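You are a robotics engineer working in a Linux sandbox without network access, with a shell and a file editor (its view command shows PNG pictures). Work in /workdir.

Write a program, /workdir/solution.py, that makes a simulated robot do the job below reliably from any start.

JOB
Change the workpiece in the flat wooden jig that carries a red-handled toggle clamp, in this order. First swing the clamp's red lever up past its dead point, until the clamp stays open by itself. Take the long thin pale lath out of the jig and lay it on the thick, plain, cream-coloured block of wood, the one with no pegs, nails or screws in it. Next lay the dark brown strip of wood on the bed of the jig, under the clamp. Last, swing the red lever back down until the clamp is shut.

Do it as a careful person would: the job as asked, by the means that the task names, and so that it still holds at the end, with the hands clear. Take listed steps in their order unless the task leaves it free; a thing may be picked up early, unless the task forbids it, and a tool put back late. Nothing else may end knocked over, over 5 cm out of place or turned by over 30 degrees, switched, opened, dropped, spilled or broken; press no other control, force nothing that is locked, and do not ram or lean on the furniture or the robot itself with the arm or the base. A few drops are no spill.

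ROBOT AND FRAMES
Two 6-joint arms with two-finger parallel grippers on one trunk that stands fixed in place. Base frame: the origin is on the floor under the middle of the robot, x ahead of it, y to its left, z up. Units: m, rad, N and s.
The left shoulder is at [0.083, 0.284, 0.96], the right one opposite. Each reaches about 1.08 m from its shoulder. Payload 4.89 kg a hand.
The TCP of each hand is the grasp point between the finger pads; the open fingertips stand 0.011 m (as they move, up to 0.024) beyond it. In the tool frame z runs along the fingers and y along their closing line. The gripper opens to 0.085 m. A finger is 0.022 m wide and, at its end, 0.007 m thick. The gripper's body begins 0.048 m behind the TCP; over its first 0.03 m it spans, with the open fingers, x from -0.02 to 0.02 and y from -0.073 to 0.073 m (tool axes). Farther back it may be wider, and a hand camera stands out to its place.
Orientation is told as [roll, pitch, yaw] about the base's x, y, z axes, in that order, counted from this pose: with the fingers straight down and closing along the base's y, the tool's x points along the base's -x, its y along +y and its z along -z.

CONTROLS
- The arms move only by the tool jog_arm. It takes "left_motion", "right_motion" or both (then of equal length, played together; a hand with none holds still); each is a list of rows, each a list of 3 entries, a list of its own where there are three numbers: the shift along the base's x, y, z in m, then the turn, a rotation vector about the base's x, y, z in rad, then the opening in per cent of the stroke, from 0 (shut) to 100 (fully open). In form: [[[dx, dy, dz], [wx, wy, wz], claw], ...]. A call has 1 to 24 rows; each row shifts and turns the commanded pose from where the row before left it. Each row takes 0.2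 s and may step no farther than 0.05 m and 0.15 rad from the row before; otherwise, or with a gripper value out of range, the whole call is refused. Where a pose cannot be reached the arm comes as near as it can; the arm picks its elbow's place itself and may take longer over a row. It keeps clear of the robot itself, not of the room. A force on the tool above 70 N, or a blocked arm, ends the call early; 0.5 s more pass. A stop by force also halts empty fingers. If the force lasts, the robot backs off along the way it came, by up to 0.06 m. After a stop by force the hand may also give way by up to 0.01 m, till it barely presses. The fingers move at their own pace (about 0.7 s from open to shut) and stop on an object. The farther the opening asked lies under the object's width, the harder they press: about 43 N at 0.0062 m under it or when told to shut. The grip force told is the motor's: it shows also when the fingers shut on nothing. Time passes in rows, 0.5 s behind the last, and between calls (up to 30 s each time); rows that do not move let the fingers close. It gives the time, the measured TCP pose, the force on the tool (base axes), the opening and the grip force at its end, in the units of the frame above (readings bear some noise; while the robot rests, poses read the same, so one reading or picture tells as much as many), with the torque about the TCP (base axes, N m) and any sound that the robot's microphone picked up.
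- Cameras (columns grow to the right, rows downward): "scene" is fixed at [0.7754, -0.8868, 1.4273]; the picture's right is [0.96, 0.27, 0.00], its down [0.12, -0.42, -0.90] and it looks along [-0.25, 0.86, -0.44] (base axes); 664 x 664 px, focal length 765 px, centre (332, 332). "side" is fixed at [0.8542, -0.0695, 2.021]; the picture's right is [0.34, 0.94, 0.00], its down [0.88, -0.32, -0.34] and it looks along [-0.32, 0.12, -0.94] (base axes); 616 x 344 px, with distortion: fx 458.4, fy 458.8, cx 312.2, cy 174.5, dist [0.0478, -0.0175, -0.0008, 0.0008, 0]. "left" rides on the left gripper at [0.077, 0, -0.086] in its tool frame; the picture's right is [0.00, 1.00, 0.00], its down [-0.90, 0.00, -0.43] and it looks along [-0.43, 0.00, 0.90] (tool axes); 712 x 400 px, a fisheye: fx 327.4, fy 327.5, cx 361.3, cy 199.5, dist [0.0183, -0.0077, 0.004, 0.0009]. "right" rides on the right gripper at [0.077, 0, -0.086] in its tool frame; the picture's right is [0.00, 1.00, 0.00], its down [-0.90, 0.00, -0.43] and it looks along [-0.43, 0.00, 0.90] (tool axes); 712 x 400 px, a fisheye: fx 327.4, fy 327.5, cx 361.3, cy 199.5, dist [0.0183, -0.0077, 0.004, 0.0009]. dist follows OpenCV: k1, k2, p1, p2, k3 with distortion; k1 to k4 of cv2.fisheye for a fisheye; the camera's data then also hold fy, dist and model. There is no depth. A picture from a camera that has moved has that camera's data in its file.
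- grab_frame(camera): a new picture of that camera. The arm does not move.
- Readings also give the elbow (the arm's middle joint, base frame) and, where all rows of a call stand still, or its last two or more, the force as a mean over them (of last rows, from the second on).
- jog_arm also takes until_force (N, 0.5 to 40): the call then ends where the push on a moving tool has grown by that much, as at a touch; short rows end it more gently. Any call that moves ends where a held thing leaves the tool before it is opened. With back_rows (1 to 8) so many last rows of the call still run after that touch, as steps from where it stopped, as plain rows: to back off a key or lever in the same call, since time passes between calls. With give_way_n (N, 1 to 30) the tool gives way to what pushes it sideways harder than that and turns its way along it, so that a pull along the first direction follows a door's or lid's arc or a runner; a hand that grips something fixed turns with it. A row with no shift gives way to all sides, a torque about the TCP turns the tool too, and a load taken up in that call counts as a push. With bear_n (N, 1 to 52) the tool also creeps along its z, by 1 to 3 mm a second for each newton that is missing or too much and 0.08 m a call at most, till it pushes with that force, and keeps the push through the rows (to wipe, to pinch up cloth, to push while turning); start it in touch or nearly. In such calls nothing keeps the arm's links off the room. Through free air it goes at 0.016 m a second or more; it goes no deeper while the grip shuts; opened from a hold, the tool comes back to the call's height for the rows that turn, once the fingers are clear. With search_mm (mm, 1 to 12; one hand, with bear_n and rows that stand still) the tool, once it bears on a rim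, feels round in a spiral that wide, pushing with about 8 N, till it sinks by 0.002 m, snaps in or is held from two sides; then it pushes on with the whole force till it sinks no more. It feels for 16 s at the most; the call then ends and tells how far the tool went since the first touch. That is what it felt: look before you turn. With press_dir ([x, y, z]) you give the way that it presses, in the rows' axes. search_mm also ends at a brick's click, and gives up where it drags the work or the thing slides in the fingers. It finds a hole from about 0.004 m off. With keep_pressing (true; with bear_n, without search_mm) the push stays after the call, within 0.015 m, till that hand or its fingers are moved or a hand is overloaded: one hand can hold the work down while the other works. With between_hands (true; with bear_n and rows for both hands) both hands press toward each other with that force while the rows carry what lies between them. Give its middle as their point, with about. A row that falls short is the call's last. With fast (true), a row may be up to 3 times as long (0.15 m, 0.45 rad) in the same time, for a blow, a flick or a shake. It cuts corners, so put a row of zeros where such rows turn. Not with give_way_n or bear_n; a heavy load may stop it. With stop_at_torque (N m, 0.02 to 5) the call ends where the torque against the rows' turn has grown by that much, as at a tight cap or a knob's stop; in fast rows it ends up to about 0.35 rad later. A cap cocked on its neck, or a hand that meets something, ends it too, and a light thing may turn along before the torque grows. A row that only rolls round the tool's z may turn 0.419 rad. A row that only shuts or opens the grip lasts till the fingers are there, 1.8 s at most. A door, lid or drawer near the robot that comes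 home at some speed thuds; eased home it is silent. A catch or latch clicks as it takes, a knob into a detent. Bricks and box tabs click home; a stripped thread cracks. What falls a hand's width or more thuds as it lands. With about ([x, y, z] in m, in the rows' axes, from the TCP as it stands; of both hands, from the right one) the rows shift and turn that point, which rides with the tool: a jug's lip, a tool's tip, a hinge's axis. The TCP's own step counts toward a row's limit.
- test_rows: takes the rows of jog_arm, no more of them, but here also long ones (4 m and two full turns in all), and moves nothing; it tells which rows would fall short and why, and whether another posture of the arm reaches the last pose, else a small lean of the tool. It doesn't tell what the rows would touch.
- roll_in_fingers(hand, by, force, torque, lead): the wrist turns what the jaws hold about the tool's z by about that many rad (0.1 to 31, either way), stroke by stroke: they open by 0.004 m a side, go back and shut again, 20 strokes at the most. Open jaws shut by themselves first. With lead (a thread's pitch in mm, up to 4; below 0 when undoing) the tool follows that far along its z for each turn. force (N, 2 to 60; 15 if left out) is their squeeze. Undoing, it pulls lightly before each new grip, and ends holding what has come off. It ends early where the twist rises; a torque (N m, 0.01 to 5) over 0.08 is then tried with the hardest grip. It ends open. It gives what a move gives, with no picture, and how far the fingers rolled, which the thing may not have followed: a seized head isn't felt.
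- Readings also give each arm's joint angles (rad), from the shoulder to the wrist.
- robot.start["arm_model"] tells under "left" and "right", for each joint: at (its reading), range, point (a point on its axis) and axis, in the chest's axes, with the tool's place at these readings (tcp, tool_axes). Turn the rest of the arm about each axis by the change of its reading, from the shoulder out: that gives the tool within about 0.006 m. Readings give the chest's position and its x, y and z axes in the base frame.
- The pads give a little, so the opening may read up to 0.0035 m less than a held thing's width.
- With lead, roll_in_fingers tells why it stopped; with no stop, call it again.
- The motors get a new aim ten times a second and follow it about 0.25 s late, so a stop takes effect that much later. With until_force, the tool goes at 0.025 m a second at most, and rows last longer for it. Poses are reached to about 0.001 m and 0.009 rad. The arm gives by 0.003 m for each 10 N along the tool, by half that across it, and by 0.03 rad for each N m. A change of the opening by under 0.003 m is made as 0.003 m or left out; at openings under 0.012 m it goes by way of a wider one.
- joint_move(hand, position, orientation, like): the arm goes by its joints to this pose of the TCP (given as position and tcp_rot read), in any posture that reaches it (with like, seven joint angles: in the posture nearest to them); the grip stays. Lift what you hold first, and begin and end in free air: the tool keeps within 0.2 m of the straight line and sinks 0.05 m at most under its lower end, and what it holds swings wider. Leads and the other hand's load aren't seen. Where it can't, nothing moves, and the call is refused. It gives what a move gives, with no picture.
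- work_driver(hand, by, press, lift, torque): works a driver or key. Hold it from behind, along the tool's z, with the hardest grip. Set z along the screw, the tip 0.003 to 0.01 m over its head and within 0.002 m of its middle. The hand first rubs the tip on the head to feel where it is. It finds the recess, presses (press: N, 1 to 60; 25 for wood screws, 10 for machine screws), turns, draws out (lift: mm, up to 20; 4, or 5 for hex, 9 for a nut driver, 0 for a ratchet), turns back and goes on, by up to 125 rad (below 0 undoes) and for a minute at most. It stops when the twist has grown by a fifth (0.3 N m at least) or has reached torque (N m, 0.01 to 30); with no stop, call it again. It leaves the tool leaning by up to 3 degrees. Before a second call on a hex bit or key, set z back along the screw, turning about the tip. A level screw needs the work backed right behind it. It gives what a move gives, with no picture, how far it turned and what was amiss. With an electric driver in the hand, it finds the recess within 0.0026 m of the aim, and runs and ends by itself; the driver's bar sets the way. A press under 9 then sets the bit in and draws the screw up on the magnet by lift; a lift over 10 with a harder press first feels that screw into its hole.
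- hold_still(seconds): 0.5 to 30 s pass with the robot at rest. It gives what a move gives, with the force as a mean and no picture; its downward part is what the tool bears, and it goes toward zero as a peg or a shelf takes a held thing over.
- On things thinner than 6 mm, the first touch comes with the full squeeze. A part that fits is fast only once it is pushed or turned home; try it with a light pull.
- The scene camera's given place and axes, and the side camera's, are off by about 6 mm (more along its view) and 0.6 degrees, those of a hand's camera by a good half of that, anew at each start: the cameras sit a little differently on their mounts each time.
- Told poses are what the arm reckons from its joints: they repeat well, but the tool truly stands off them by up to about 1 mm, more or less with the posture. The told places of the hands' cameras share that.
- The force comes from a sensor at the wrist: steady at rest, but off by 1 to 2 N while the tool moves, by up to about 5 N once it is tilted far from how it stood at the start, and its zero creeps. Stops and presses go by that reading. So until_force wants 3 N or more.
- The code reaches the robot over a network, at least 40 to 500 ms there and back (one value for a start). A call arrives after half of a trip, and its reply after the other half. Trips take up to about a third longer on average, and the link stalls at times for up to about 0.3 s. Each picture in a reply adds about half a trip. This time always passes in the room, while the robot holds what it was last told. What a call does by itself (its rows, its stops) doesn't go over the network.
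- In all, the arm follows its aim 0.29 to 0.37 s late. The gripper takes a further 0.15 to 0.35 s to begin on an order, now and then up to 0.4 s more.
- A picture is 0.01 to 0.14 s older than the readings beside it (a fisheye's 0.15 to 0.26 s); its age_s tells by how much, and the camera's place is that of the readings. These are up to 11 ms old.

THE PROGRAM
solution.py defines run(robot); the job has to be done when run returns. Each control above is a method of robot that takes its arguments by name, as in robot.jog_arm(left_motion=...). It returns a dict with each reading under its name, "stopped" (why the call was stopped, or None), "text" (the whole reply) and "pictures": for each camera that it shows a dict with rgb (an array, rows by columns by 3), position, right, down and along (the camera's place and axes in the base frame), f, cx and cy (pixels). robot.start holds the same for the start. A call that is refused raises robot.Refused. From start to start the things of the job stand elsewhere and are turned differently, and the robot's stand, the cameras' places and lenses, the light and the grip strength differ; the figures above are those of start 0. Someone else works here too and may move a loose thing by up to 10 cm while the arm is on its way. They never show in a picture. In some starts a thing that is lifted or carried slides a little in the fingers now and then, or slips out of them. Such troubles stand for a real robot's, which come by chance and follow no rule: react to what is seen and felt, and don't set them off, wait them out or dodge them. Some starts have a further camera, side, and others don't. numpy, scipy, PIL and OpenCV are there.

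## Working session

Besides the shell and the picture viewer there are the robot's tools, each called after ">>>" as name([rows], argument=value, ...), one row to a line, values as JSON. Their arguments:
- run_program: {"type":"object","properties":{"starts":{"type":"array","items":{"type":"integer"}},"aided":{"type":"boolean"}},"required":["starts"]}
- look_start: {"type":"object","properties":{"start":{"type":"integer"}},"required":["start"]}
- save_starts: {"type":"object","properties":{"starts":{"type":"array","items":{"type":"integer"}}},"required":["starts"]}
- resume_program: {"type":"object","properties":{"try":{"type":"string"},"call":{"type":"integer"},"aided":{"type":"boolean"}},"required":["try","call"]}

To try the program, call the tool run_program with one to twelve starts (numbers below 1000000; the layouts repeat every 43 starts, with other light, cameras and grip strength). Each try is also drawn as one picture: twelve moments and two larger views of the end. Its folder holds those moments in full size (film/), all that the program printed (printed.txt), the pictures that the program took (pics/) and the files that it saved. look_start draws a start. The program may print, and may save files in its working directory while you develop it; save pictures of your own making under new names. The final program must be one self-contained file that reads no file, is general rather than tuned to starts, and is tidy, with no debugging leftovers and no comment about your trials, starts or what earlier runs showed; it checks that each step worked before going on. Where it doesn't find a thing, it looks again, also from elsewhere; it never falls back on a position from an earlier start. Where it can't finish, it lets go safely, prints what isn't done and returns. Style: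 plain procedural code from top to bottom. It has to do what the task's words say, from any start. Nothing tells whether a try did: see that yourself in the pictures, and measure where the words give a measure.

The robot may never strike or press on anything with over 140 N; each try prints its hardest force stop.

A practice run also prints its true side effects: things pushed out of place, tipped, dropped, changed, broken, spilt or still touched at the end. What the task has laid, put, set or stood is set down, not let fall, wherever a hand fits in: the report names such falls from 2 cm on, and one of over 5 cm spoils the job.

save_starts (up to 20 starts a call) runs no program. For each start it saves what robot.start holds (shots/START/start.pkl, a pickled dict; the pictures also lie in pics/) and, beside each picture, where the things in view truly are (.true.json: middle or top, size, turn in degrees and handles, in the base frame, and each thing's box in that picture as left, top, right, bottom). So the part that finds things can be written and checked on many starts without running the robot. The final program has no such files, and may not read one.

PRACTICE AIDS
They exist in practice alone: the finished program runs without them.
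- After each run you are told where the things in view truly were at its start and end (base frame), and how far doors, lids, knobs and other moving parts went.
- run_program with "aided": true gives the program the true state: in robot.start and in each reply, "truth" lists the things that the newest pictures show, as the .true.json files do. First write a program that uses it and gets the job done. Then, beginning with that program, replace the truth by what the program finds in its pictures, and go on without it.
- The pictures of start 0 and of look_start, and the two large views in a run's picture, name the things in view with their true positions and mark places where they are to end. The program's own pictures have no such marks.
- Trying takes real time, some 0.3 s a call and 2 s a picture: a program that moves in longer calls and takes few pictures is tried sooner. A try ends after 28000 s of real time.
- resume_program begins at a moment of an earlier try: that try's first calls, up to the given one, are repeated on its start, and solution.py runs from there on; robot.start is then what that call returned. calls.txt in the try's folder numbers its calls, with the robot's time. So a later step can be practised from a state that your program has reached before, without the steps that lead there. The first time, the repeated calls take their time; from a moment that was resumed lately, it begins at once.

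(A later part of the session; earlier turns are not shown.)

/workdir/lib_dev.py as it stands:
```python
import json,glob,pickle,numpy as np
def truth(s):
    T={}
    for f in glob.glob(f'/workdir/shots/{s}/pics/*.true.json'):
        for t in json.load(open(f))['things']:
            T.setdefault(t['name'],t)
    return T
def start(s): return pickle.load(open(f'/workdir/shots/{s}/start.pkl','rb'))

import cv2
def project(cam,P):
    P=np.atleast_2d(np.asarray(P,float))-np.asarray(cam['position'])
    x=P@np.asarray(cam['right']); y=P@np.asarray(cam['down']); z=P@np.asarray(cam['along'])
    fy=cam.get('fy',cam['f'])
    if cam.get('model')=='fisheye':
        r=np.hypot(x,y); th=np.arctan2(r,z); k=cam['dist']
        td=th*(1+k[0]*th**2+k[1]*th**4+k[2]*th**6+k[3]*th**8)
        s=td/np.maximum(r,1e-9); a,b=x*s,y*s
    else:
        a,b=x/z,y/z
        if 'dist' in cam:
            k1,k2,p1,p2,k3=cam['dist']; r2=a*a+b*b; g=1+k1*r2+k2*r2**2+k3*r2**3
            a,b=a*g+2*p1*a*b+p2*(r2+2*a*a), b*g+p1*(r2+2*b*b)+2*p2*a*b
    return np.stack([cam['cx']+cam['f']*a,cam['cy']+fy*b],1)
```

>>> run_program(starts=[0,3,7,13,23,26])

```text
start 0: the program ran to its end; ended at 54 s after 32 calls; force stops 0; side effects: none; picture: runs/004_start0/film.png
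truly, at the start (base frame, m): toggle clamp lever middle [0.764, 0.2, 0.97], turned to -0.0 degrees (shut 0.0, open 80.0); pine lath middle [0.79, 0.14, 0.908], turned -90.0 degrees; maple rail middle [0.622, -0.277, 0.897], turned -94.0 degrees; walnut offcut middle [0.727, 0.399, 0.891], turned 176.0 degrees; dowelling jig bed top [0.793, 0.12, 0.898], turned -90.0 degrees
truly, at the end (base frame, m): toggle clamp lever middle [0.764, 0.2, 0.97], turned to -0.0 degrees (shut 0.0, open 80.0); pine lath middle [0.79, 0.14, 0.908], turned -90.0 degrees; maple rail middle [0.622, -0.277, 0.897], turned -94.0 degrees; walnut offcut middle [0.727, 0.399, 0.891], turned 176.0 degrees; dowelling jig bed top [0.793, 0.12, 0.898], turned -90.0 degrees; branding iron middle [0.826, -0.525, 0.925], turned 0.0 degrees; branding iron cord middle [0.906, -0.237, 0.885]; branding iron switch middle [0.922, -0.4, 0.917], turned to -0.0 degrees (shut 0.0, open 50.0)
truly, parts that move: toggle clamp lever turns from 0 (shut) to 80 (open) degrees: -0 at the start, -0 to -0 on the way, -0 at the end; toggle clamp pad slides from 0 (shut) to 5 (open) mm: -0 at the start, -0 to -0 on the way, -0 at the end; right joint dowel slides from 0 (shut) to 19 (open) mm: 0 at the start, 0 to 0 on the way, 0 at the end; toggle clamp arm turns from 0 (shut) to 49 (open) degrees: -0 at the start, -0 to -0 on the way, -0 at the end; joinery bench middle drawer slides from 0 (shut) to 315 (open) mm: 0 at the start, 0 to 0 on the way, 0 at the end; branding iron switch turns from 0 (shut) to 50 (open) degrees: -0 at the start, -0 to -0 on the way, -0 at the end
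L t 4.5 p [0.5402, 0.2998, 1.1995] rot [0.004, 0.002, -0.002] F [-0.3, -0.1, -0.3] T [0.03, -0.06, -0.02] o 0.0851 g 0.0 stop None None
L t 8.2 p [0.579, 0.1503, 1.1206] rot [0.0, -0.402, 0.002] F [-0.2, 0.7, 0.5] T [-0.08, 0.01, -0.04] o 0.0851 g 0.1 stop None None
L t 13.6 p [0.6814, 0.1592, 1.18] rot [-0.007, 0.0, -1.571] F [0.1, 0.1, -0.4] T [-0.05, 0.0, -0.01] o 0.0851 g 0.0 stop None None
L t 19.1 p [0.6197, 0.0201, 1.1612] rot [0.0, 0.253, -0.003] F [0.1, -0.6, -0.1] T [0.1, 0.01, -0.03] o 0.0851 g 0.1 stop None None
L t 24.4 p [0.6796, 0.0994, 1.1194] rot [0.0, 0.002, 1.573] F [0.0, -0.1, 0.3] T [-0.02, 0.0, 0.01] o 0.0851 g 0.0 stop None None
R t 31.9 p [0.5202, -0.2999, 1.2002] rot [-0.004, 0.002, 0.0] F [-0.3, -0.1, 0.1] T [0.01, -0.07, -0.01] o 0.0851 g 0.1 stop None None
R t 35.7 p [0.5203, -0.1506, 1.1202] rot [0.0, -0.401, 0.005] F [0.5, -0.1, -0.3] T [0.0, 0.04, 0.0] o 0.0851 g 0.0 stop None None
R t 41.1 p [0.5994, -0.0995, 1.1803] rot [0.004, -0.003, -1.574] F [0.1, -0.3, -0.7] T [0.05, -0.01, -0.01] o 0.0851 g 0.0 stop None None
R t 46.6 p [0.5804, -0.0504, 1.1592] rot [-0.003, 0.25, 0.004] F [0.1, -0.6, 0.2] T [0.09, -0.04, -0.04] o 0.0851 g 0.0 stop None None
R t 51.9 p [0.5992, -0.2799, 1.1206] rot [0.003, -0.003, 1.567] F [0.0, 0.4, -0.3] T [-0.06, 0.03, -0.02] o 0.0851 g 0.0 stop None None

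start 3: the program ran to its end; ended at 51 s after 32 calls; force stops 0; side effects: none; picture: runs/004_start3/film.png
truly, at the start (base frame, m): toggle clamp lever middle [0.664, 0.2, 0.97], turned to -0.0 degrees (shut 0.0, open 80.0); pine lath middle [0.69, 0.14, 0.908], turned -90.0 degrees; maple rail middle [0.523, -0.22, 0.897], turned -89.0 degrees; walnut offcut middle [0.523, 0.492, 0.891], turned 87.0 degrees; dowelling jig bed top [0.693, 0.12, 0.898], turned -90.0 degrees; right joint dowel middle [0.636, 0.52, 0.943], slid to 0.0 (shut 0.0, open 0.019); toggle clamp pad middle [0.698, 0.2, 0.931], slid to -0.0 (shut 0.0, open 0.005)
truly, at the end (base frame, m): toggle clamp lever middle [0.664, 0.2, 0.97], turned to -0.0 degrees (shut 0.0, open 80.0); pine lath middle [0.69, 0.14, 0.908], turned -90.0 degrees; maple rail middle [0.523, -0.22, 0.897], turned -89.0 degrees; walnut offcut middle [0.523, 0.492, 0.891], turned 87.0 degrees; dowelling jig bed top [0.693, 0.12, 0.898], turned -90.0 degrees; branding iron cord middle [0.806, -0.237, 0.885]; branding iron switch middle [0.822, -0.4, 0.917], turned to -0.0 degrees (shut 0.0, open 50.0); branding iron middle [0.726, -0.525, 0.925], turned 0.0 degrees; branding iron station middle [0.788, -0.445, 0.922], turned -90.0 degrees; right joint dowel middle [0.636, 0.52, 0.943], slid to 0.0 (shut 0.0, open 0.019); left joint dowel middle [0.641, 0.62, 0.943], slid to 0.0 (shut 0.0, open 0.019)
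truly, parts that move: toggle clamp lever turns from 0 (shut) to 80 (open) degrees: -0 at the start, -0 to -0 on the way, -0 at the end; right joint dowel slides from 0 (shut) to 19 (open) mm: 0 at the start, 0 to 0 on the way, 0 at the end; toggle clamp pad slides from 0 (shut) to 5 (open) mm: -0 at the start, -0 to -0 on the way, -0 at the end; toggle clamp arm turns from 0 (shut) to 49 (open) degrees: -0 at the start, -0 to -0 on the way, -0 at the end; left joint dowel slides from 0 (shut) to 19 (open) mm: 0 at the start, 0 to 0 on the way, 0 at the end; joinery bench middle drawer slides from 0 (shut) to 315 (open) mm: 0 at the start, 0 to 0 on the way, 0 at the end; branding iron switch turns from 0 (shut) to 50 (open) degrees: -0 at the start, -0 to -0 on the way, -0 at the end
L t 4.7 p [0.5398, 0.3002, 1.1996] rot [0.0, 0.002, -0.002] F [-0.7, 0.1, 0.4] T [-0.02, -0.09, -0.02] o 0.0851 g 0.0 stop None None
L t 8.1 p [0.5792, 0.1503, 1.1203] rot [-0.002, -0.403, 0.004] F [0.0, 0.5, 0.7] T [-0.08, 0.02, -0.03] o 0.0851 g 0.0 stop None None
L t 13.2 p [0.6809, 0.1588, 1.1796] rot [0.004, 0.0, -1.576] F [-0.4, 0.0, -0.1] T [0.0, -0.07, -0.04] o 0.0851 g 0.0 stop None None
L t 18.2 p [0.6196, 0.02, 1.1602] rot [0.004, 0.249, 0.007] F [0.2, 0.5, -0.5] T [-0.05, 0.06, -0.02] o 0.0851 g 0.2 stop None None
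L t 23.3 p [0.6798, 0.1009, 1.1207] rot [-0.007, 0.003, 1.565] F [0.3, -0.3, 0.2] T [0.03, 0.02, -0.03] o 0.0851 g 0.1 stop None None
R t 30.4 p [0.52, -0.2996, 1.1999] rot [-0.002, 0.004, -0.002] F [0.2, 0.5, 0.2] T [-0.08, 0.03, 0.0] o 0.0851 g 0.0 stop None None
R t 33.8 p [0.5203, -0.1509, 1.1202] rot [-0.005, -0.4, 0.0] F [-0.6, -0.2, 0.1] T [0.03, -0.09, 0.04] o 0.0851 g 0.1 stop None None
R t 39.0 p [0.5992, -0.0996, 1.1799] rot [0.004, -0.005, -1.566] F [-0.6, 0.2, -0.2] T [-0.03, -0.09, 0.01] o 0.0851 g 0.1 stop None None
R t 44.1 p [0.5799, -0.0501, 1.1603] rot [-0.001, 0.25, -0.003] F [-0.4, 0.1, -0.1] T [-0.03, -0.04, -0.01] o 0.0851 g 0.0 stop None None
R t 49.1 p [0.5996, -0.281, 1.1199] rot [-0.004, 0.004, 1.574] F [-0.4, 0.6, 0.3] T [-0.08, -0.05, 0.01] o 0.0851 g 0.0 stop None None

start 7: the program ran to its end; ended at 44 s after 32 calls; force stops 0; side effects: none; picture: runs/004_start7/film.png
truly, at the start (base frame, m): toggle clamp lever middle [0.664, 0.2, 0.97], turned to -0.0 degrees (shut 0.0, open 80.0); pine lath middle [0.69, 0.14, 0.908], turned -90.0 degrees; maple rail middle [0.523, -0.22, 0.897], turned -89.0 degrees; walnut offcut middle [0.504, 0.234, 0.891], turned -87.0 degrees; dowelling jig bed top [0.693, 0.12, 0.898], turned -90.0 degrees; toggle clamp pad middle [0.698, 0.2, 0.931], slid to -0.0 (shut 0.0, open 0.005); toggle clamp arm middle [0.737, 0.2, 0.956], turned to -0.0 degrees (shut 0.0, open 49.0); right joint dowel middle [0.636, 0.52, 0.943], slid to 0.0 (shut 0.0, open 0.019)
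truly, at the end (base frame, m): toggle clamp lever middle [0.664, 0.2, 0.97], turned to -0.0 degrees (shut 0.0, open 80.0); pine lath middle [0.69, 0.14, 0.908], turned -90.0 degrees; maple rail middle [0.523, -0.22, 0.897], turned -89.0 degrees; walnut offcut middle [0.504, 0.234, 0.891], turned -87.0 degrees; dowelling jig bed top [0.693, 0.12, 0.898], turned -90.0 degrees; branding iron cord middle [0.806, -0.237, 0.885]; branding iron switch middle [0.822, -0.4, 0.917], turned to -0.0 degrees (shut 0.0, open 50.0); branding iron middle [0.726, -0.525, 0.925], turned 0.0 degrees; branding iron station middle [0.788, -0.445, 0.922], turned -90.0 degrees; right joint dowel middle [0.636, 0.52, 0.943], slid to 0.0 (shut 0.0, open 0.019); joinery bench right drawer middle [0.684, -0.494, 0.739], slid to 0.0 (shut 0.0, open 0.315); left joint dowel middle [0.641, 0.62, 0.943], slid to 0.0 (shut 0.0, open 0.019)
truly, parts that move: toggle clamp lever turns from 0 (shut) to 80 (open) degrees: -0 at the start, -0 to -0 on the way, -0 at the end; toggle clamp pad slides from 0 (shut) to 5 (open) mm: -0 at the start, -0 to -0 on the way, -0 at the end; toggle clamp arm turns from 0 (shut) to 49 (open) degrees: -0 at the start, -0 to -0 on the way, -0 at the end; right joint dowel slides from 0 (shut) to 19 (open) mm: 0 at the start, 0 to 0 on the way, 0 at the end; left joint dowel slides from 0 (shut) to 19 (open) mm: 0 at the start, 0 to 0 on the way, 0 at the end; joinery bench middle drawer slides from 0 (shut) to 315 (open) mm: 0 at the start, 0 to 0 on the way, 0 at the end; branding iron switch turns from 0 (shut) to 50 (open) degrees: -0 at the start, -0 to -0 on the way, -0 at the end; joinery bench right drawer slides from 0 (shut) to 315 (open) mm: 0 at the start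, 0 to 0 on the way, 0 at the end
L t 3.9 p [0.5397, 0.3005, 1.1998] rot [0.0, 0.004, 0.0] F [-0.5, 0.4, -0.1] T [-0.06, -0.05, 0.0] o 0.0851 g 0.0 stop None None
L t 6.9 p [0.5798, 0.1495, 1.1197] rot [0.0, -0.403, -0.002] F [0.1, 1.0, 0.5] T [-0.15, 0.04, -0.05] o 0.0851 g 0.1 stop None None
L t 11.3 p [0.6797, 0.1601, 1.1794] rot [0.002, -0.004, -1.569] F [-0.4, -0.3, -0.1] T [0.04, -0.05, -0.01] o 0.0851 g 0.0 stop None None
L t 15.8 p [0.6209, 0.0199, 1.1606] rot [0.0, 0.253, 0.003] F [0.0, -0.2, -0.1] T [0.05, 0.02, -0.02] o 0.0851 g 0.0 stop None None
L t 20.2 p [0.6789, 0.1003, 1.1198] rot [0.003, 0.002, 1.569] F [0.0, 0.0, 0.0] T [0.01, -0.01, 0.0] o 0.0851 g 0.1 stop None None
R t 26.7 p [0.5195, -0.2998, 1.1999] rot [-0.002, 0.002, 0.0] F [-0.4, 0.4, 0.3] T [-0.06, -0.06, 0.0] o 0.0851 g 0.1 stop None None
R t 29.5 p [0.5202, -0.1501, 1.1196] rot [-0.002, -0.401, -0.002] F [-0.9, -0.3, 1.3] T [0.0, -0.03, 0.04] o 0.0851 g 0.2 stop None None
R t 34.0 p [0.5994, -0.0993, 1.1797] rot [0.002, 0.0, -1.566] F [-1.1, -0.1, -0.2] T [0.01, -0.16, -0.01] o 0.0851 g 0.1 stop None None
R t 38.4 p [0.5799, -0.0498, 1.16] rot [-0.002, 0.249, -0.002] F [0.2, 0.4, 0.4] T [-0.03, -0.01, 0.01] o 0.0851 g 0.0 stop None None
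R t 42.8 p [0.5991, -0.2798, 1.1198] rot [0.005, 0.0, 1.571] F [-0.2, 0.5, 0.2] T [-0.07, -0.01, 0.0] o 0.0851 g 0.1 stop None None

start 13: the program ran to its end; ended at 53 s after 32 calls; force stops 0; side effects: none; picture: runs/004_start13/film.png
truly, at the start (base frame, m): toggle clamp lever middle [0.664, 0.2, 0.97], turned to -0.0 degrees (shut 0.0, open 80.0); pine lath middle [0.69, 0.14, 0.908], turned -90.0 degrees; maple rail middle [0.539, -0.029, 0.897], turned -97.0 degrees; walnut offcut middle [0.558, 0.298, 0.891], turned -112.0 degrees; dowelling jig bed top [0.693, 0.12, 0.898], turned -90.0 degrees; right joint dowel middle [0.636, 0.52, 0.943], slid to 0.0 (shut 0.0, open 0.019)
truly, at the end (base frame, m): toggle clamp lever middle [0.664, 0.2, 0.97], turned to -0.0 degrees (shut 0.0, open 80.0); pine lath middle [0.69, 0.14, 0.908], turned -90.0 degrees; maple rail middle [0.539, -0.029, 0.897], turned -97.0 degrees; walnut offcut middle [0.558, 0.298, 0.891], turned -112.0 degrees; dowelling jig bed top [0.693, 0.12, 0.898], turned -90.0 degrees; branding iron cord middle [0.806, -0.237, 0.885]; branding iron switch middle [0.822, -0.4, 0.917], turned to -0.0 degrees (shut 0.0, open 50.0); branding iron middle [0.726, -0.525, 0.925], turned 0.0 degrees; branding iron station middle [0.788, -0.445, 0.922], turned -90.0 degrees
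truly, parts that move: toggle clamp lever turns from 0 (shut) to 80 (open) degrees: -0 at the start, -0 to -0 on the way, -0 at the end; right joint dowel slides from 0 (shut) to 19 (open) mm: 0 at the start, 0 to 0 on the way, 0 at the end; toggle clamp pad slides from 0 (shut) to 5 (open) mm: -0 at the start, -0 to -0 on the way, -0 at the end; toggle clamp arm turns from 0 (shut) to 49 (open) degrees: -0 at the start, -0 to -0 on the way, -0 at the end; left joint dowel slides from 0 (shut) to 19 (open) mm: 0 at the start, 0 to 0 on the way, 0 at the end; joinery bench middle drawer slides from 0 (shut) to 315 (open) mm: 0 at the start, 0 to 0 on the way, 0 at the end; sixth orange spring clamp arm turns from 0 (shut) to 30 (open) degrees: -0 at the start, -0 to -0 on the way, -0 at the end; branding iron switch turns from 0 (shut) to 50 (open) degrees: -0 at the start, -0 to -0 on the way, -0 at the end
L t 4.7 p [0.5401, 0.2997, 1.1999] rot [0.0, 0.002, 0.002] F [-0.6, -0.4, 0.1] T [0.06, -0.08, 0.02] o 0.0853 g 0.0 stop None None
L t 8.1 p [0.5796, 0.1504, 1.1199] rot [0.002, -0.398, 0.002] F [-0.4, 0.0, 0.2] T [-0.01, -0.03, 0.03] o 0.0853 g 0.0 stop None None
L t 13.2 p [0.6795, 0.1598, 1.1799] rot [0.0, -0.007, -1.572] F [-0.3, -0.8, -0.5] T [0.11, -0.06, 0.0] o 0.0853 g 0.0 stop None None
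L t 18.2 p [0.6204, 0.0193, 1.16] rot [-0.006, 0.251, -0.002] F [0.7, -0.3, 0.3] T [0.07, 0.08, -0.01] o 0.0853 g 0.0 stop None None
L t 23.3 p [0.6805, 0.1004, 1.1196] rot [0.005, 0.002, 1.573] F [0.4, -1.0, 0.1] T [0.14, 0.05, 0.01] o 0.0853 g 0.2 stop None None
R t 31.3 p [0.5194, -0.3009, 1.2004] rot [0.0, 0.002, 0.0] F [0.3, 0.2, -0.2] T [-0.06, 0.05, 0.01] o 0.0853 g 0.0 stop None None
R t 34.8 p [0.5197, -0.1496, 1.1201] rot [-0.002, -0.401, 0.002] F [0.7, 0.4, 0.0] T [-0.04, 0.1, 0.01] o 0.0853 g 0.1 stop None None
R t 39.9 p [0.6007, -0.0995, 1.1799] rot [0.002, -0.003, -1.573] F [0.6, 0.2, -0.3] T [-0.03, 0.08, 0.01] o 0.0853 g 0.1 stop None None
R t 44.9 p [0.5797, -0.0504, 1.1599] rot [-0.003, 0.255, 0.0] F [-0.1, 0.2, -0.2] T [-0.05, -0.01, 0.03] o 0.0853 g 0.2 stop None None
R t 50.9 p [0.6014, -0.2802, 1.1196] rot [0.003, 0.001, 1.569] F [0.1, -0.1, -0.2] T [0.0, 0.01, -0.02] o 0.0853 g 0.0 stop None None

start 23: the program ran to its end; ended at 47 s after 32 calls; force stops 0; side effects: none; picture: runs/004_start23/film.png
truly, at the start (base frame, m): toggle clamp lever middle [0.664, 0.25, 0.97], turned to -0.0 degrees (shut 0.0, open 80.0); pine lath middle [0.69, 0.19, 0.908], turned -90.0 degrees; maple rail middle [0.534, -0.131, 0.897], turned 95.0 degrees; walnut offcut middle [0.584, 0.249, 0.891], turned 85.0 degrees; dowelling jig bed top [0.693, 0.17, 0.898], turned -90.0 degrees; toggle clamp pad middle [0.698, 0.25, 0.931], slid to -0.0 (shut 0.0, open 0.005); toggle clamp arm middle [0.737, 0.25, 0.956], turned to -0.0 degrees (shut 0.0, open 49.0); right joint dowel middle [0.636, 0.57, 0.943], slid to 0.0 (shut 0.0, open 0.019)
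truly, at the end (base frame, m): toggle clamp lever middle [0.664, 0.25, 0.97], turned to -0.0 degrees (shut 0.0, open 80.0); pine lath middle [0.69, 0.19, 0.908], turned -90.0 degrees; maple rail middle [0.534, -0.131, 0.897], turned 95.0 degrees; walnut offcut middle [0.584, 0.249, 0.891], turned 85.0 degrees; dowelling jig bed top [0.693, 0.17, 0.898], turned -90.0 degrees; branding iron middle [0.726, -0.475, 0.925], turned 0.0 degrees; branding iron switch middle [0.822, -0.35, 0.917], turned to -0.0 degrees (shut 0.0, open 50.0); branding iron cord middle [0.806, -0.187, 0.885]; branding iron station middle [0.788, -0.395, 0.922], turned -90.0 degrees; joinery bench right drawer middle [0.684, -0.444, 0.739], slid to 0.0 (shut 0.0, open 0.315); right joint dowel middle [0.636, 0.57, 0.943], slid to 0.0 (shut 0.0, open 0.019)
truly, parts that move: toggle clamp lever turns from 0 (shut) to 80 (open) degrees: -0 at the start, -0 to -0 on the way, -0 at the end; toggle clamp pad slides from 0 (shut) to 5 (open) mm: -0 at the start, -0 to -0 on the way, -0 at the end; toggle clamp arm turns from 0 (shut) to 49 (open) degrees: -0 at the start, -0 to -0 on the way, -0 at the end; right joint dowel slides from 0 (shut) to 19 (open) mm: 0 at the start, 0 to 0 on the way, 0 at the end; joinery bench middle drawer slides from 0 (shut) to 315 (open) mm: 0 at the start, 0 to 0 on the way, 0 at the end; sixth orange spring clamp arm turns from 0 (shut) to 30 (open) degrees: -0 at the start, -0 to -0 on the way, -0 at the end; branding iron switch turns from 0 (shut) to 50 (open) degrees: -0 at the start, -0 to -0 on the way, -0 at the end; joinery bench right drawer slides from 0 (shut) to 315 (open) mm: 0 at the start, 0 to 0 on the way, 0 at the end
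L t 4.3 p [0.5394, 0.3002, 1.1999] rot [0.002, 0.0, -0.002] F [0.7, -0.1, -0.3] T [0.01, 0.1, 0.0] o 0.085 g 0.1 stop None None
L t 7.4 p [0.5797, 0.15, 1.1197] rot [-0.006, -0.4, 0.005] F [1.1, -0.5, -0.5] T [0.1, 0.09, 0.03] o 0.085 g 0.0 stop None None
L t 12.1 p [0.6802, 0.1599, 1.1795] rot [0.005, -0.003, -1.573] F [0.4, 0.0, -0.1] T [0.01, 0.07, -0.01] o 0.085 g 0.1 stop None None
L t 16.9 p [0.6208, 0.0194, 1.1604] rot [-0.002, 0.251, 0.007] F [0.5, 0.5, 1.2] T [-0.07, 0.06, 0.01] o 0.085 g 0.0 stop None None
L t 21.6 p [0.6807, 0.1009, 1.1198] rot [-0.004, 0.003, 1.568] F [1.2, -0.6, 0.8] T [0.11, 0.16, 0.02] o 0.085 g 0.0 stop None None
R t 28.6 p [0.52, -0.3002, 1.1999] rot [0.0, 0.002, 0.0] F [-0.2, -0.3, -0.1] T [0.05, -0.03, 0.0] o 0.085 g 0.1 stop None None
R t 31.9 p [0.5201, -0.1502, 1.1202] rot [0.0, -0.4, 0.0] F [0.2, 0.5, -0.3] T [-0.07, 0.0, 0.03] o 0.085 g 0.1 stop None None
R t 36.6 p [0.5995, -0.099, 1.1796] rot [0.003, -0.007, -1.572] F [-0.1, 0.6, 0.0] T [-0.07, 0.0, 0.01] o 0.085 g 0.1 stop None None
R t 41.3 p [0.5802, -0.05, 1.16] rot [-0.003, 0.253, 0.001] F [0.1, -0.6, 0.9] T [0.11, -0.04, -0.02] o 0.085 g 0.0 stop None None
R t 46.1 p [0.5991, -0.2803, 1.1201] rot [0.002, 0.003, 1.578] F [0.3, 0.8, 0.2] T [-0.1, 0.05, 0.01] o 0.085 g 0.1 stop None None

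start 26: the program ran to its end; ended at 45 s after 32 calls; force stops 0; side effects: none; picture: runs/004_start26/film.png
truly, at the start (base frame, m): toggle clamp lever middle [0.664, 0.05, 0.97], turned to -0.0 degrees (shut 0.0, open 80.0); pine lath middle [0.69, -0.01, 0.908], turned -90.0 degrees; maple rail middle [0.523, -0.37, 0.897], turned -89.0 degrees; walnut offcut middle [0.513, 0.162, 0.891], turned 78.0 degrees; dowelling jig bed top [0.693, -0.03, 0.898], turned -90.0 degrees; toggle clamp pad middle [0.698, 0.05, 0.931], slid to -0.0 (shut 0.0, open 0.005); toggle clamp arm middle [0.737, 0.05, 0.956], turned to -0.0 degrees (shut 0.0, open 49.0); right joint dowel middle [0.636, 0.37, 0.943], slid to 0.0 (shut 0.0, open 0.019)
truly, at the end (base frame, m): toggle clamp lever middle [0.664, 0.05, 0.97], turned to -0.0 degrees (shut 0.0, open 80.0); pine lath middle [0.69, -0.01, 0.908], turned -90.0 degrees; maple rail middle [0.523, -0.37, 0.897], turned -89.0 degrees; walnut offcut middle [0.513, 0.162, 0.891], turned 78.0 degrees; dowelling jig bed top [0.693, -0.03, 0.898], turned -90.0 degrees; branding iron cord middle [0.806, -0.387, 0.885]; toggle clamp pad middle [0.698, 0.05, 0.931], slid to -0.0 (shut 0.0, open 0.005); toggle clamp arm middle [0.737, 0.05, 0.956], turned to -0.0 degrees (shut 0.0, open 49.0); branding iron switch middle [0.822, -0.55, 0.917], turned to -0.0 degrees (shut 0.0, open 50.0); left joint dowel middle [0.641, 0.47, 0.943], slid to 0.0 (shut 0.0, open 0.019); right joint dowel middle [0.636, 0.37, 0.943], slid to 0.0 (shut 0.0, open 0.019); branding iron station middle [0.788, -0.595, 0.922], turned -90.0 degrees; pegged oak joint middle [0.638, 0.42, 0.907], turned -93.0 degrees
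truly, parts that move: toggle clamp lever turns from 0 (shut) to 80 (open) degrees: -0 at the start, -0 to -0 on the way, -0 at the end; toggle clamp pad slides from 0 (shut) to 5 (open) mm: -0 at the start, -0 to -0 on the way, -0 at the end; toggle clamp arm turns from 0 (shut) to 49 (open) degrees: -0 at the start, -0 to -0 on the way, -0 at the end; right joint dowel slides from 0 (shut) to 19 (open) mm: 0 at the start, 0 to 0 on the way, 0 at the end; left joint dowel slides from 0 (shut) to 19 (open) mm: 0 at the start, 0 to 0 on the way, 0 at the end; joinery bench middle drawer slides from 0 (shut) to 315 (open) mm: 0 at the start, 0 to 0 on the way, 0 at the end; right cleat screw slides from 0 (shut) to 20 (open) mm: -0 at the start, -0 to -0 on the way, -0 at the end; middle cleat screw slides from 0 (shut) to 20 (open) mm: 20 at the start, 20 to 20 on the way, 20 at the end
L t 3.9 p [0.5401, 0.3, 1.2007] rot [-0.004, 0.002, -0.002] F [0.0, -0.2, 0.0] T [0.03, 0.01, -0.01] o 0.0851 g 0.0 stop None None
L t 6.8 p [0.5796, 0.1502, 1.1202] rot [0.004, -0.403, 0.003] F [0.1, -0.1, -0.1] T [0.04, 0.01, 0.02] o 0.0851 g 0.1 stop None None
L t 11.2 p [0.68, 0.1597, 1.1793] rot [0.002, 0.002, -1.569] F [-0.3, 0.2, 0.2] T [-0.04, -0.03, 0.0] o 0.0851 g 0.0 stop None None
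L t 15.6 p [0.6203, 0.0212, 1.1597] rot [-0.004, 0.249, -0.002] F [0.3, 0.1, 0.6] T [-0.02, 0.03, 0.0] o 0.0851 g 0.0 stop None None
L t 20.1 p [0.6807, 0.1007, 1.1197] rot [0.0, 0.004, 1.571] F [-0.2, 0.0, 0.2] T [-0.01, -0.03, 0.0] o 0.0851 g 0.0 stop None None
R t 27.1 p [0.5199, -0.3013, 1.2007] rot [0.0, 0.0, -0.002] F [0.0, 0.3, -0.3] T [-0.04, 0.01, 0.0] o 0.0851 g 0.1 stop None None
R t 30.8 p [0.5204, -0.149, 1.1193] rot [-0.003, -0.402, 0.002] F [0.3, 0.2, -0.9] T [-0.02, -0.03, 0.01] o 0.0851 g 0.0 stop None None
R t 35.2 p [0.5996, -0.0994, 1.1805] rot [0.002, 0.003, -1.571] F [-0.4, -0.1, -0.3] T [0.02, -0.05, 0.01] o 0.0851 g 0.1 stop None None
R t 39.6 p [0.5799, -0.0506, 1.1602] rot [0.007, 0.251, 0.007] F [-0.2, -0.4, 0.9] T [0.07, -0.03, -0.02] o 0.0851 g 0.1 stop None None
R t 44.1 p [0.5997, -0.279, 1.1194] rot [-0.002, 0.0, 1.567] F [0.1, 0.1, 0.0] T [0.0, 0.0, -0.01] o 0.0851 g 0.0 stop None None
```

```bash
cd /workdir && cat >> lib_dev.py <<'EOF'

from PIL import Image
import os
def pics(run,cam=None,first=False):
    out=[]
    for f in sorted(glob.glob(f'/workdir/runs/{run}/pics/*.png')):
        b=os.path.basename(f)[:-4]
        if cam and not b.endswith(cam): continue
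        if b.startswith('000') and not first: continue
        c=json.load(open(f[:-4]+'.json'))
        c={k:(np.array(v) if isinstance(v,list) else v) for k,v in c.items()}
        c['rgb']=np.array(Image.open(f).convert('RGB')); c['name']=b
        out.append(c)
    return out
def sheet(ims,cols,path='/workdir/pics/m.png',scale=1):
    ims=[Image.fromarray(np.clip(i,0,255).astype(np.uint8)).convert('RGB') if not isinstance(i,Image.Image) else i for i in ims]
    if scale!=1: ims=[i.resize((int(i.width*scale),int(i.height*scale)),Image.LANCZOS) for i in ims]
    w=max(i.width for i in ims); h=max(i.height for i in ims)
    W=Image.new('RGB',(w*cols,h*((len(ims)+cols-1)//cols)))
    for k,i in enumerate(ims): W.paste(i,((k%cols)*w,(k//cols)*h))
    W.save(path)
EOF
python3 -c "
from lib_dev import *
P=pics('004_start23'); sheet([P[i]['rgb'] for i in (0,2,3,4,5,9)],2)
"
```

```text
(no output)
```

View /workdir/pics/m.png

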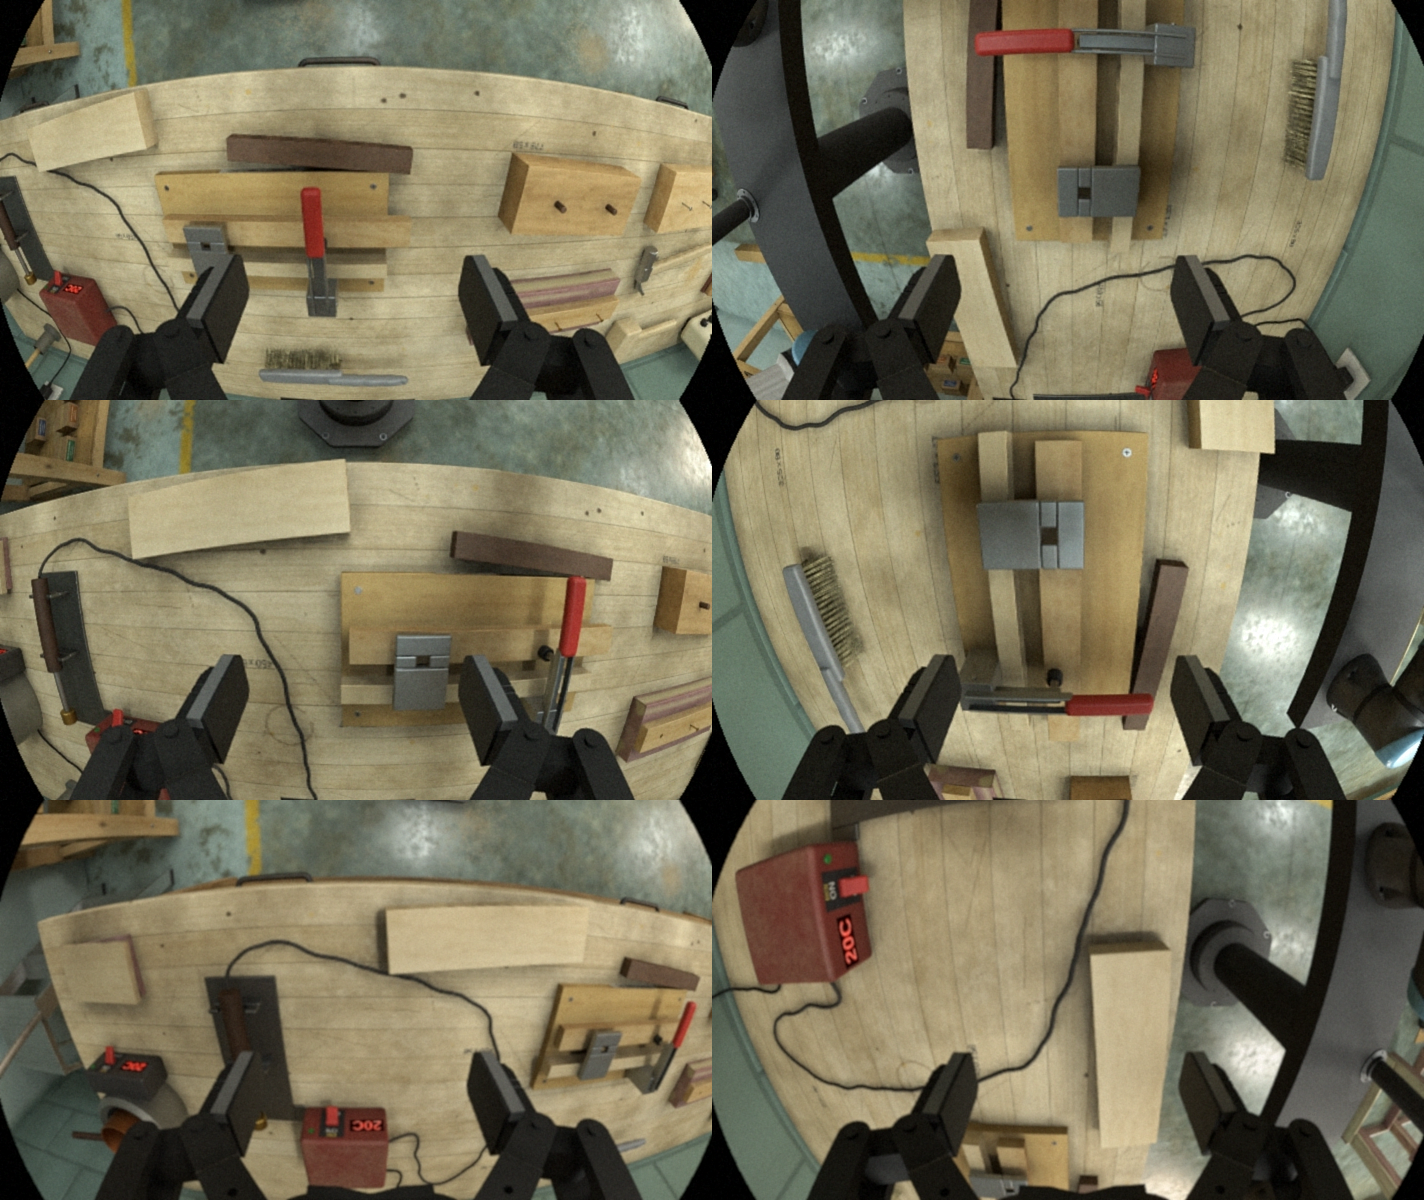

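```bash
cd /workdir && cat > vis.py <<'EOF'
import numpy as np, cv2
from scipy.optimize import least_squares
from scipy.spatial.transform import Rotation

def turn(v): return Rotation.from_rotvec(v).as_matrix()

def view_of(pic, mount=np.zeros(6)):
    axes = np.array([pic['right'], pic['down'], pic['along']]).T
    v = dict(pic)
    v['place'] = np.asarray(pic['position']) + axes @ mount[:3]
    v['axes'] = axes @ turn(mount[3:])
    return v

def to_pixels(v, P):
    q = (np.asarray(P) - v['place']) @ v['axes']
    r = np.maximum(np.hypot(q[..., 0], q[..., 1]), 1e-9)
    th = np.arctan2(r, q[..., 2]); k = v['dist']; t2 = th*th
    s = th*(1+t2*(k[0]+t2*(k[1]+t2*(k[2]+t2*k[3]))))/r
    return np.stack([v['cx']+v['f']*s*q[..., 0], v['cy']+v['fy']*s*q[..., 1]], -1)

def bearings(v, px):
    a = (px[..., 0]-v['cx'])/v['f']; b = (px[..., 1]-v['cy'])/v['fy']
    d = np.maximum(np.hypot(a, b), 1e-9); th = d.copy(); k = v['dist']
    for _ in range(6):
        t2 = th*th
        th = d/(1+t2*(k[0]+t2*(k[1]+t2*(k[2]+t2*k[3]))))
    return np.stack([a/d*np.sin(th), b/d*np.sin(th), np.cos(th)], -1)

CAM_AT = np.array([0.077, 0, -0.086])
CAM_AXES = np.array([[0, 1, 0], [-0.902, 0, -0.431], [-0.431, 0, 0.902]]).T
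def clear_mask(v, opening=0.085):
    h, w = v['rgb'].shape[:2]
    b = bearings(v, np.stack(np.meshgrid(np.arange(w), np.arange(h)), -1).astype(float))
    d = b @ CAM_AXES.T
    ok = b[..., 2] > np.cos(1.04)
    for x in (0.016, -0.016):
        t = (x-CAM_AT[0])/np.minimum(d[..., 0], -1e-6)
        y, z = np.abs(t*d[..., 1]), CAM_AT[2]+t*d[..., 2]
        ok &= ~((z < 0.024) & (y < 0.10) & ((y > opening/2-0.009) | (z < -0.03)))
    return ok

def flat(v, z, x0, x1, y0, y1, step):
    X, Y = np.meshgrid(np.arange(x0, x1, step), np.arange(y0, y1, step), indexing='ij')
    px = to_pixels(v, np.stack([X, Y, np.full_like(X, z)], -1)).astype(np.float32)
    im = cv2.remap(v['rgb'], px[..., 0], px[..., 1], cv2.INTER_CUBIC)
    ok = cv2.remap(v['clear'].astype(np.uint8), px[..., 0], px[..., 1], cv2.INTER_NEAREST)
    return im, ok > 0, px

def meet(pa, da, pb, db):
    n = np.cross(da, db); nn = np.maximum((n*n).sum(1), 1e-9); w = pb-pa
    ta = (np.cross(w, db)*n).sum(1)/nn; tb = (np.cross(w, da)*n).sum(1)/nn
    gap = (w*n).sum(1)/np.sqrt(nn)
    return (pa+ta[:, None]*da+pb+tb[:, None]*db)/2, gap, np.minimum(ta, tb)

def calibrate(pics, verbose=False):
    sift = cv2.SIFT_create(contrastThreshold=0.008, edgeThreshold=7)
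    feats = []
    for p in pics:
        v = view_of(p); v['clear'] = clear_mask(v)
        c = v['place']; zz = c[2]-0.35
        im, ok, px = flat(v, zz, c[0]-0.4, c[0]+0.4, c[1]-0.45, c[1]+0.45, 0.001)
        kp, de = sift.detectAndCompute(cv2.cvtColor(im, cv2.COLOR_RGB2GRAY), cv2.erode(ok.astype(np.uint8), np.ones((15, 15))))
        xy = np.array([k.pt for k in kp]); 
        P = np.c_[c[0]-0.4+xy[:, 1]*0.001, c[1]-0.45+xy[:, 0]*0.001, np.full(len(xy), zz)]
        b = (P-c) @ v['axes']; b /= np.linalg.norm(b, axis=1)[:, None]
        feats.append((b, de))
    I, J, A, B = [], [], [], []
    for i in range(len(pics)):
        for j in range(i):
            for m, n in cv2.BFMatcher().knnMatch(feats[i][1], feats[j][1], k=2):
                if m.distance < 0.75*n.distance:
                    I.append(i); J.append(j); A.append(feats[i][0][m.queryIdx]); B.append(feats[j][0][m.trainIdx])
    I, J, A, B = map(np.array, (I, J, A, B))
    def tri(m):
        vs = [view_of(p, m) for p in pics]
        C = np.array([v['place'] for v in vs]); R = np.array([v['axes'] for v in vs])
        return meet(C[I], np.einsum('nij,nj->ni', R[I], A), C[J], np.einsum('nij,nj->ni', R[J], B))
    P, gap, t = tri(np.zeros(6))
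    keep = (np.abs(gap) < 0.025) & (t > 0.15) & (t < 0.7)
    sc = np.array([0.004]*3+[0.007]*3)
    def res(x):
        P, gap, t = tri(x*sc)
        return np.r_[(gap/np.maximum(t, 0.15))[keep]/0.002, x]
    s = least_squares(res, np.zeros(6), loss='soft_l1')
    s = least_squares(res, s.x, loss='cauchy')
    m = s.x*sc
    P, gap, t = tri(m)
    good = keep & (np.abs(gap) < 0.0015)
    z = P[good, 2]
    z0 = z[np.argmax((np.abs(z[:, None]-z) < 0.003).sum(1))]
    z0 = np.median(z[np.abs(z-z0) < 0.005])
    if verbose: print([len(f[0]) for f in feats], len(I), keep.sum(), good.sum(), 'mount', np.round(m*1000, 1), 'med gap %.2f' % (1000*np.median(np.abs(gap[keep]))), 'bench %.4f' % z0, (np.abs(z-z0)<0.003).sum(), 'sd', np.round(np.sqrt(np.diag(np.linalg.inv(s.jac.T@s.jac)))*sc*1000,1))
    return m, z0
EOF
python3 -c "
from lib_dev import *
from vis import *
import time
for s in [0,3,7,13,23,26]:
    for h in ('left','right'):
        t=time.time(); print(s,h,end=' '); calibrate(pics(f'004_start{s}',h),True)
print(time.time()-t)
"
```

```text
0 left [3574, 3041, 3080, 2949, 2542] 1584 934 892 mount [ 2.4 -4.1  1.3  0.5 -1.5  6.8] med gap 0.29 bench 0.8811 857 sd [0.1 0.3 0.2 0.6 0.3 0.3]
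0 right [4413, 3258, 3606, 4042, 3593] 1661 777 755 mount [-1.  -2.1  2.4 -2.1  0.9 -0.3] med gap 0.28 bench 0.8798 708 sd [0.2 0.3 0.2 0.6 0.4 0.4]
3 left [3920, 2635, 3253, 2620, 2970] 1065 675 633 mount [-0.8 -1.5 -0.5 -1.7 -6.   2.5] med gap 0.28 bench 0.8805 579 sd [0.2 0.3 0.2 0.6 0.4 0.4]
3 right [3677, 2573, 3053, 2893, 2747] 575 234 186 mount [-1.3  1.4  1.5 12.1  1.6  3.9] med gap 0.74 bench 0.8789 139 sd [0.4 0.7 0.5 2.  1.  1.3]
7 left [1745, 1212, 1533, 1522, 1327] 553 328 295 mount [-0.9  0.5 -3.6  0.8  0.1  0.1] med gap 0.39 bench 0.8792 266 sd [0.3 0.6 0.3 1.2 0.7 0.6]
7 right [2324, 1487, 2303, 2074, 1975] 1390 1058 1005 mount [-3.1 -4.4 -5.7 -4.1  0.8 -5.3] med gap 0.33 bench 0.8797 910 sd [0.2 0.3 0.2 0.8 0.5 0.4]
13 left [3729, 2359, 3057, 3051, 2761] 700 326 281 mount [ 0.2  0.2 -4.9 -7.3  5.9  3.5] med gap 0.39 bench 0.8808 235 sd [0.2 0.6 0.3 1.2 0.5 0.6]
13 right [4213, 3112, 3458, 3522, 3348] 1476 1044 986 mount [ 0.3 -0.9  2.  -1.6  4.6 -2.6] med gap 0.36 bench 0.8798 915 sd [0.2 0.3 0.2 0.7 0.5 0.4]
23 left [6017, 5358, 5174, 5388, 4998] 633 216 158 mount [ 4.  -2.8 -2.4 -5.9  1.5 -0.1] med gap 0.63 bench 0.8795 124 sd [0.4 1.  0.5 2.  0.8 0.9]
23 right [3379, 2679, 2925, 3226, 2932] 619 311 229 mount [-0.8 -0.4 -8.8  0.9 -2.7  5.1] med gap 0.70 bench 0.8789 159 sd [0.5 0.6 0.4 1.6 1.1 1.1]
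26 left [4471, 2988, 3557, 3187, 3214] 1204 843 803 mount [ 0.1  1.1 -6.7  0.7 -1.  -9.2] med gap 0.26 bench 0.8810 712 sd [0.2 0.3 0.1 0.6 0.3 0.3]
26 right [5015, 4330, 4481, 4630, 4429] 946 507 445 mount [-0.3  0.   3.3  0.6 -1.1  5.7] med gap 0.37 bench 0.8798 396 sd [0.3 0.5 0.2 1.1 0.7 0.6]
2.600442886352539
```

```bash
cd /workdir && cat > t1.py <<'EOF'
from lib_dev import *
from vis import *
s=26
ps=pics(f'004_start{s}','left'); m,z0=calibrate(ps)
P=np.array(truth(s)['toggle clamp lever']['pivot'])
ims=[]
st=0.0005
for z,k in ((0.898,3),(0.928,3),(0.945,3),(0.978,3)):
    v=view_of(ps[k],m); v['clear']=clear_mask(v)
    im,ok,_=flat(v,z,P[0]-0.2,P[0]+0.05,P[1]-0.28,P[1]+0.14,st)
    im=im.copy(); im[~ok]//=2
    for x in np.arange(-0.2,0.05,0.02):
        r=int(round((x+0.2)/st)); cv2.line(im,(0,r),(12,r),(0,0,255),1); cv2.putText(im,'%d'%round(x*1000),(14,r+4),0,0.4,(0,0,255),1)
    for y in np.arange(-0.28,0.14,0.02):
        c=int(round((y+0.28)/st)); cv2.line(im,(c,0),(c,12),(0,0,255),1); cv2.putText(im,'%d'%round(y*1000),(c-12,24),0,0.35,(0,0,255),1)
    ims.append(im)
sheet(ims,2)
print(v['place']-P)
EOF
python3 t1.py
```

```text
[-0.21171526 -0.02786272  0.3125627 ]
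```

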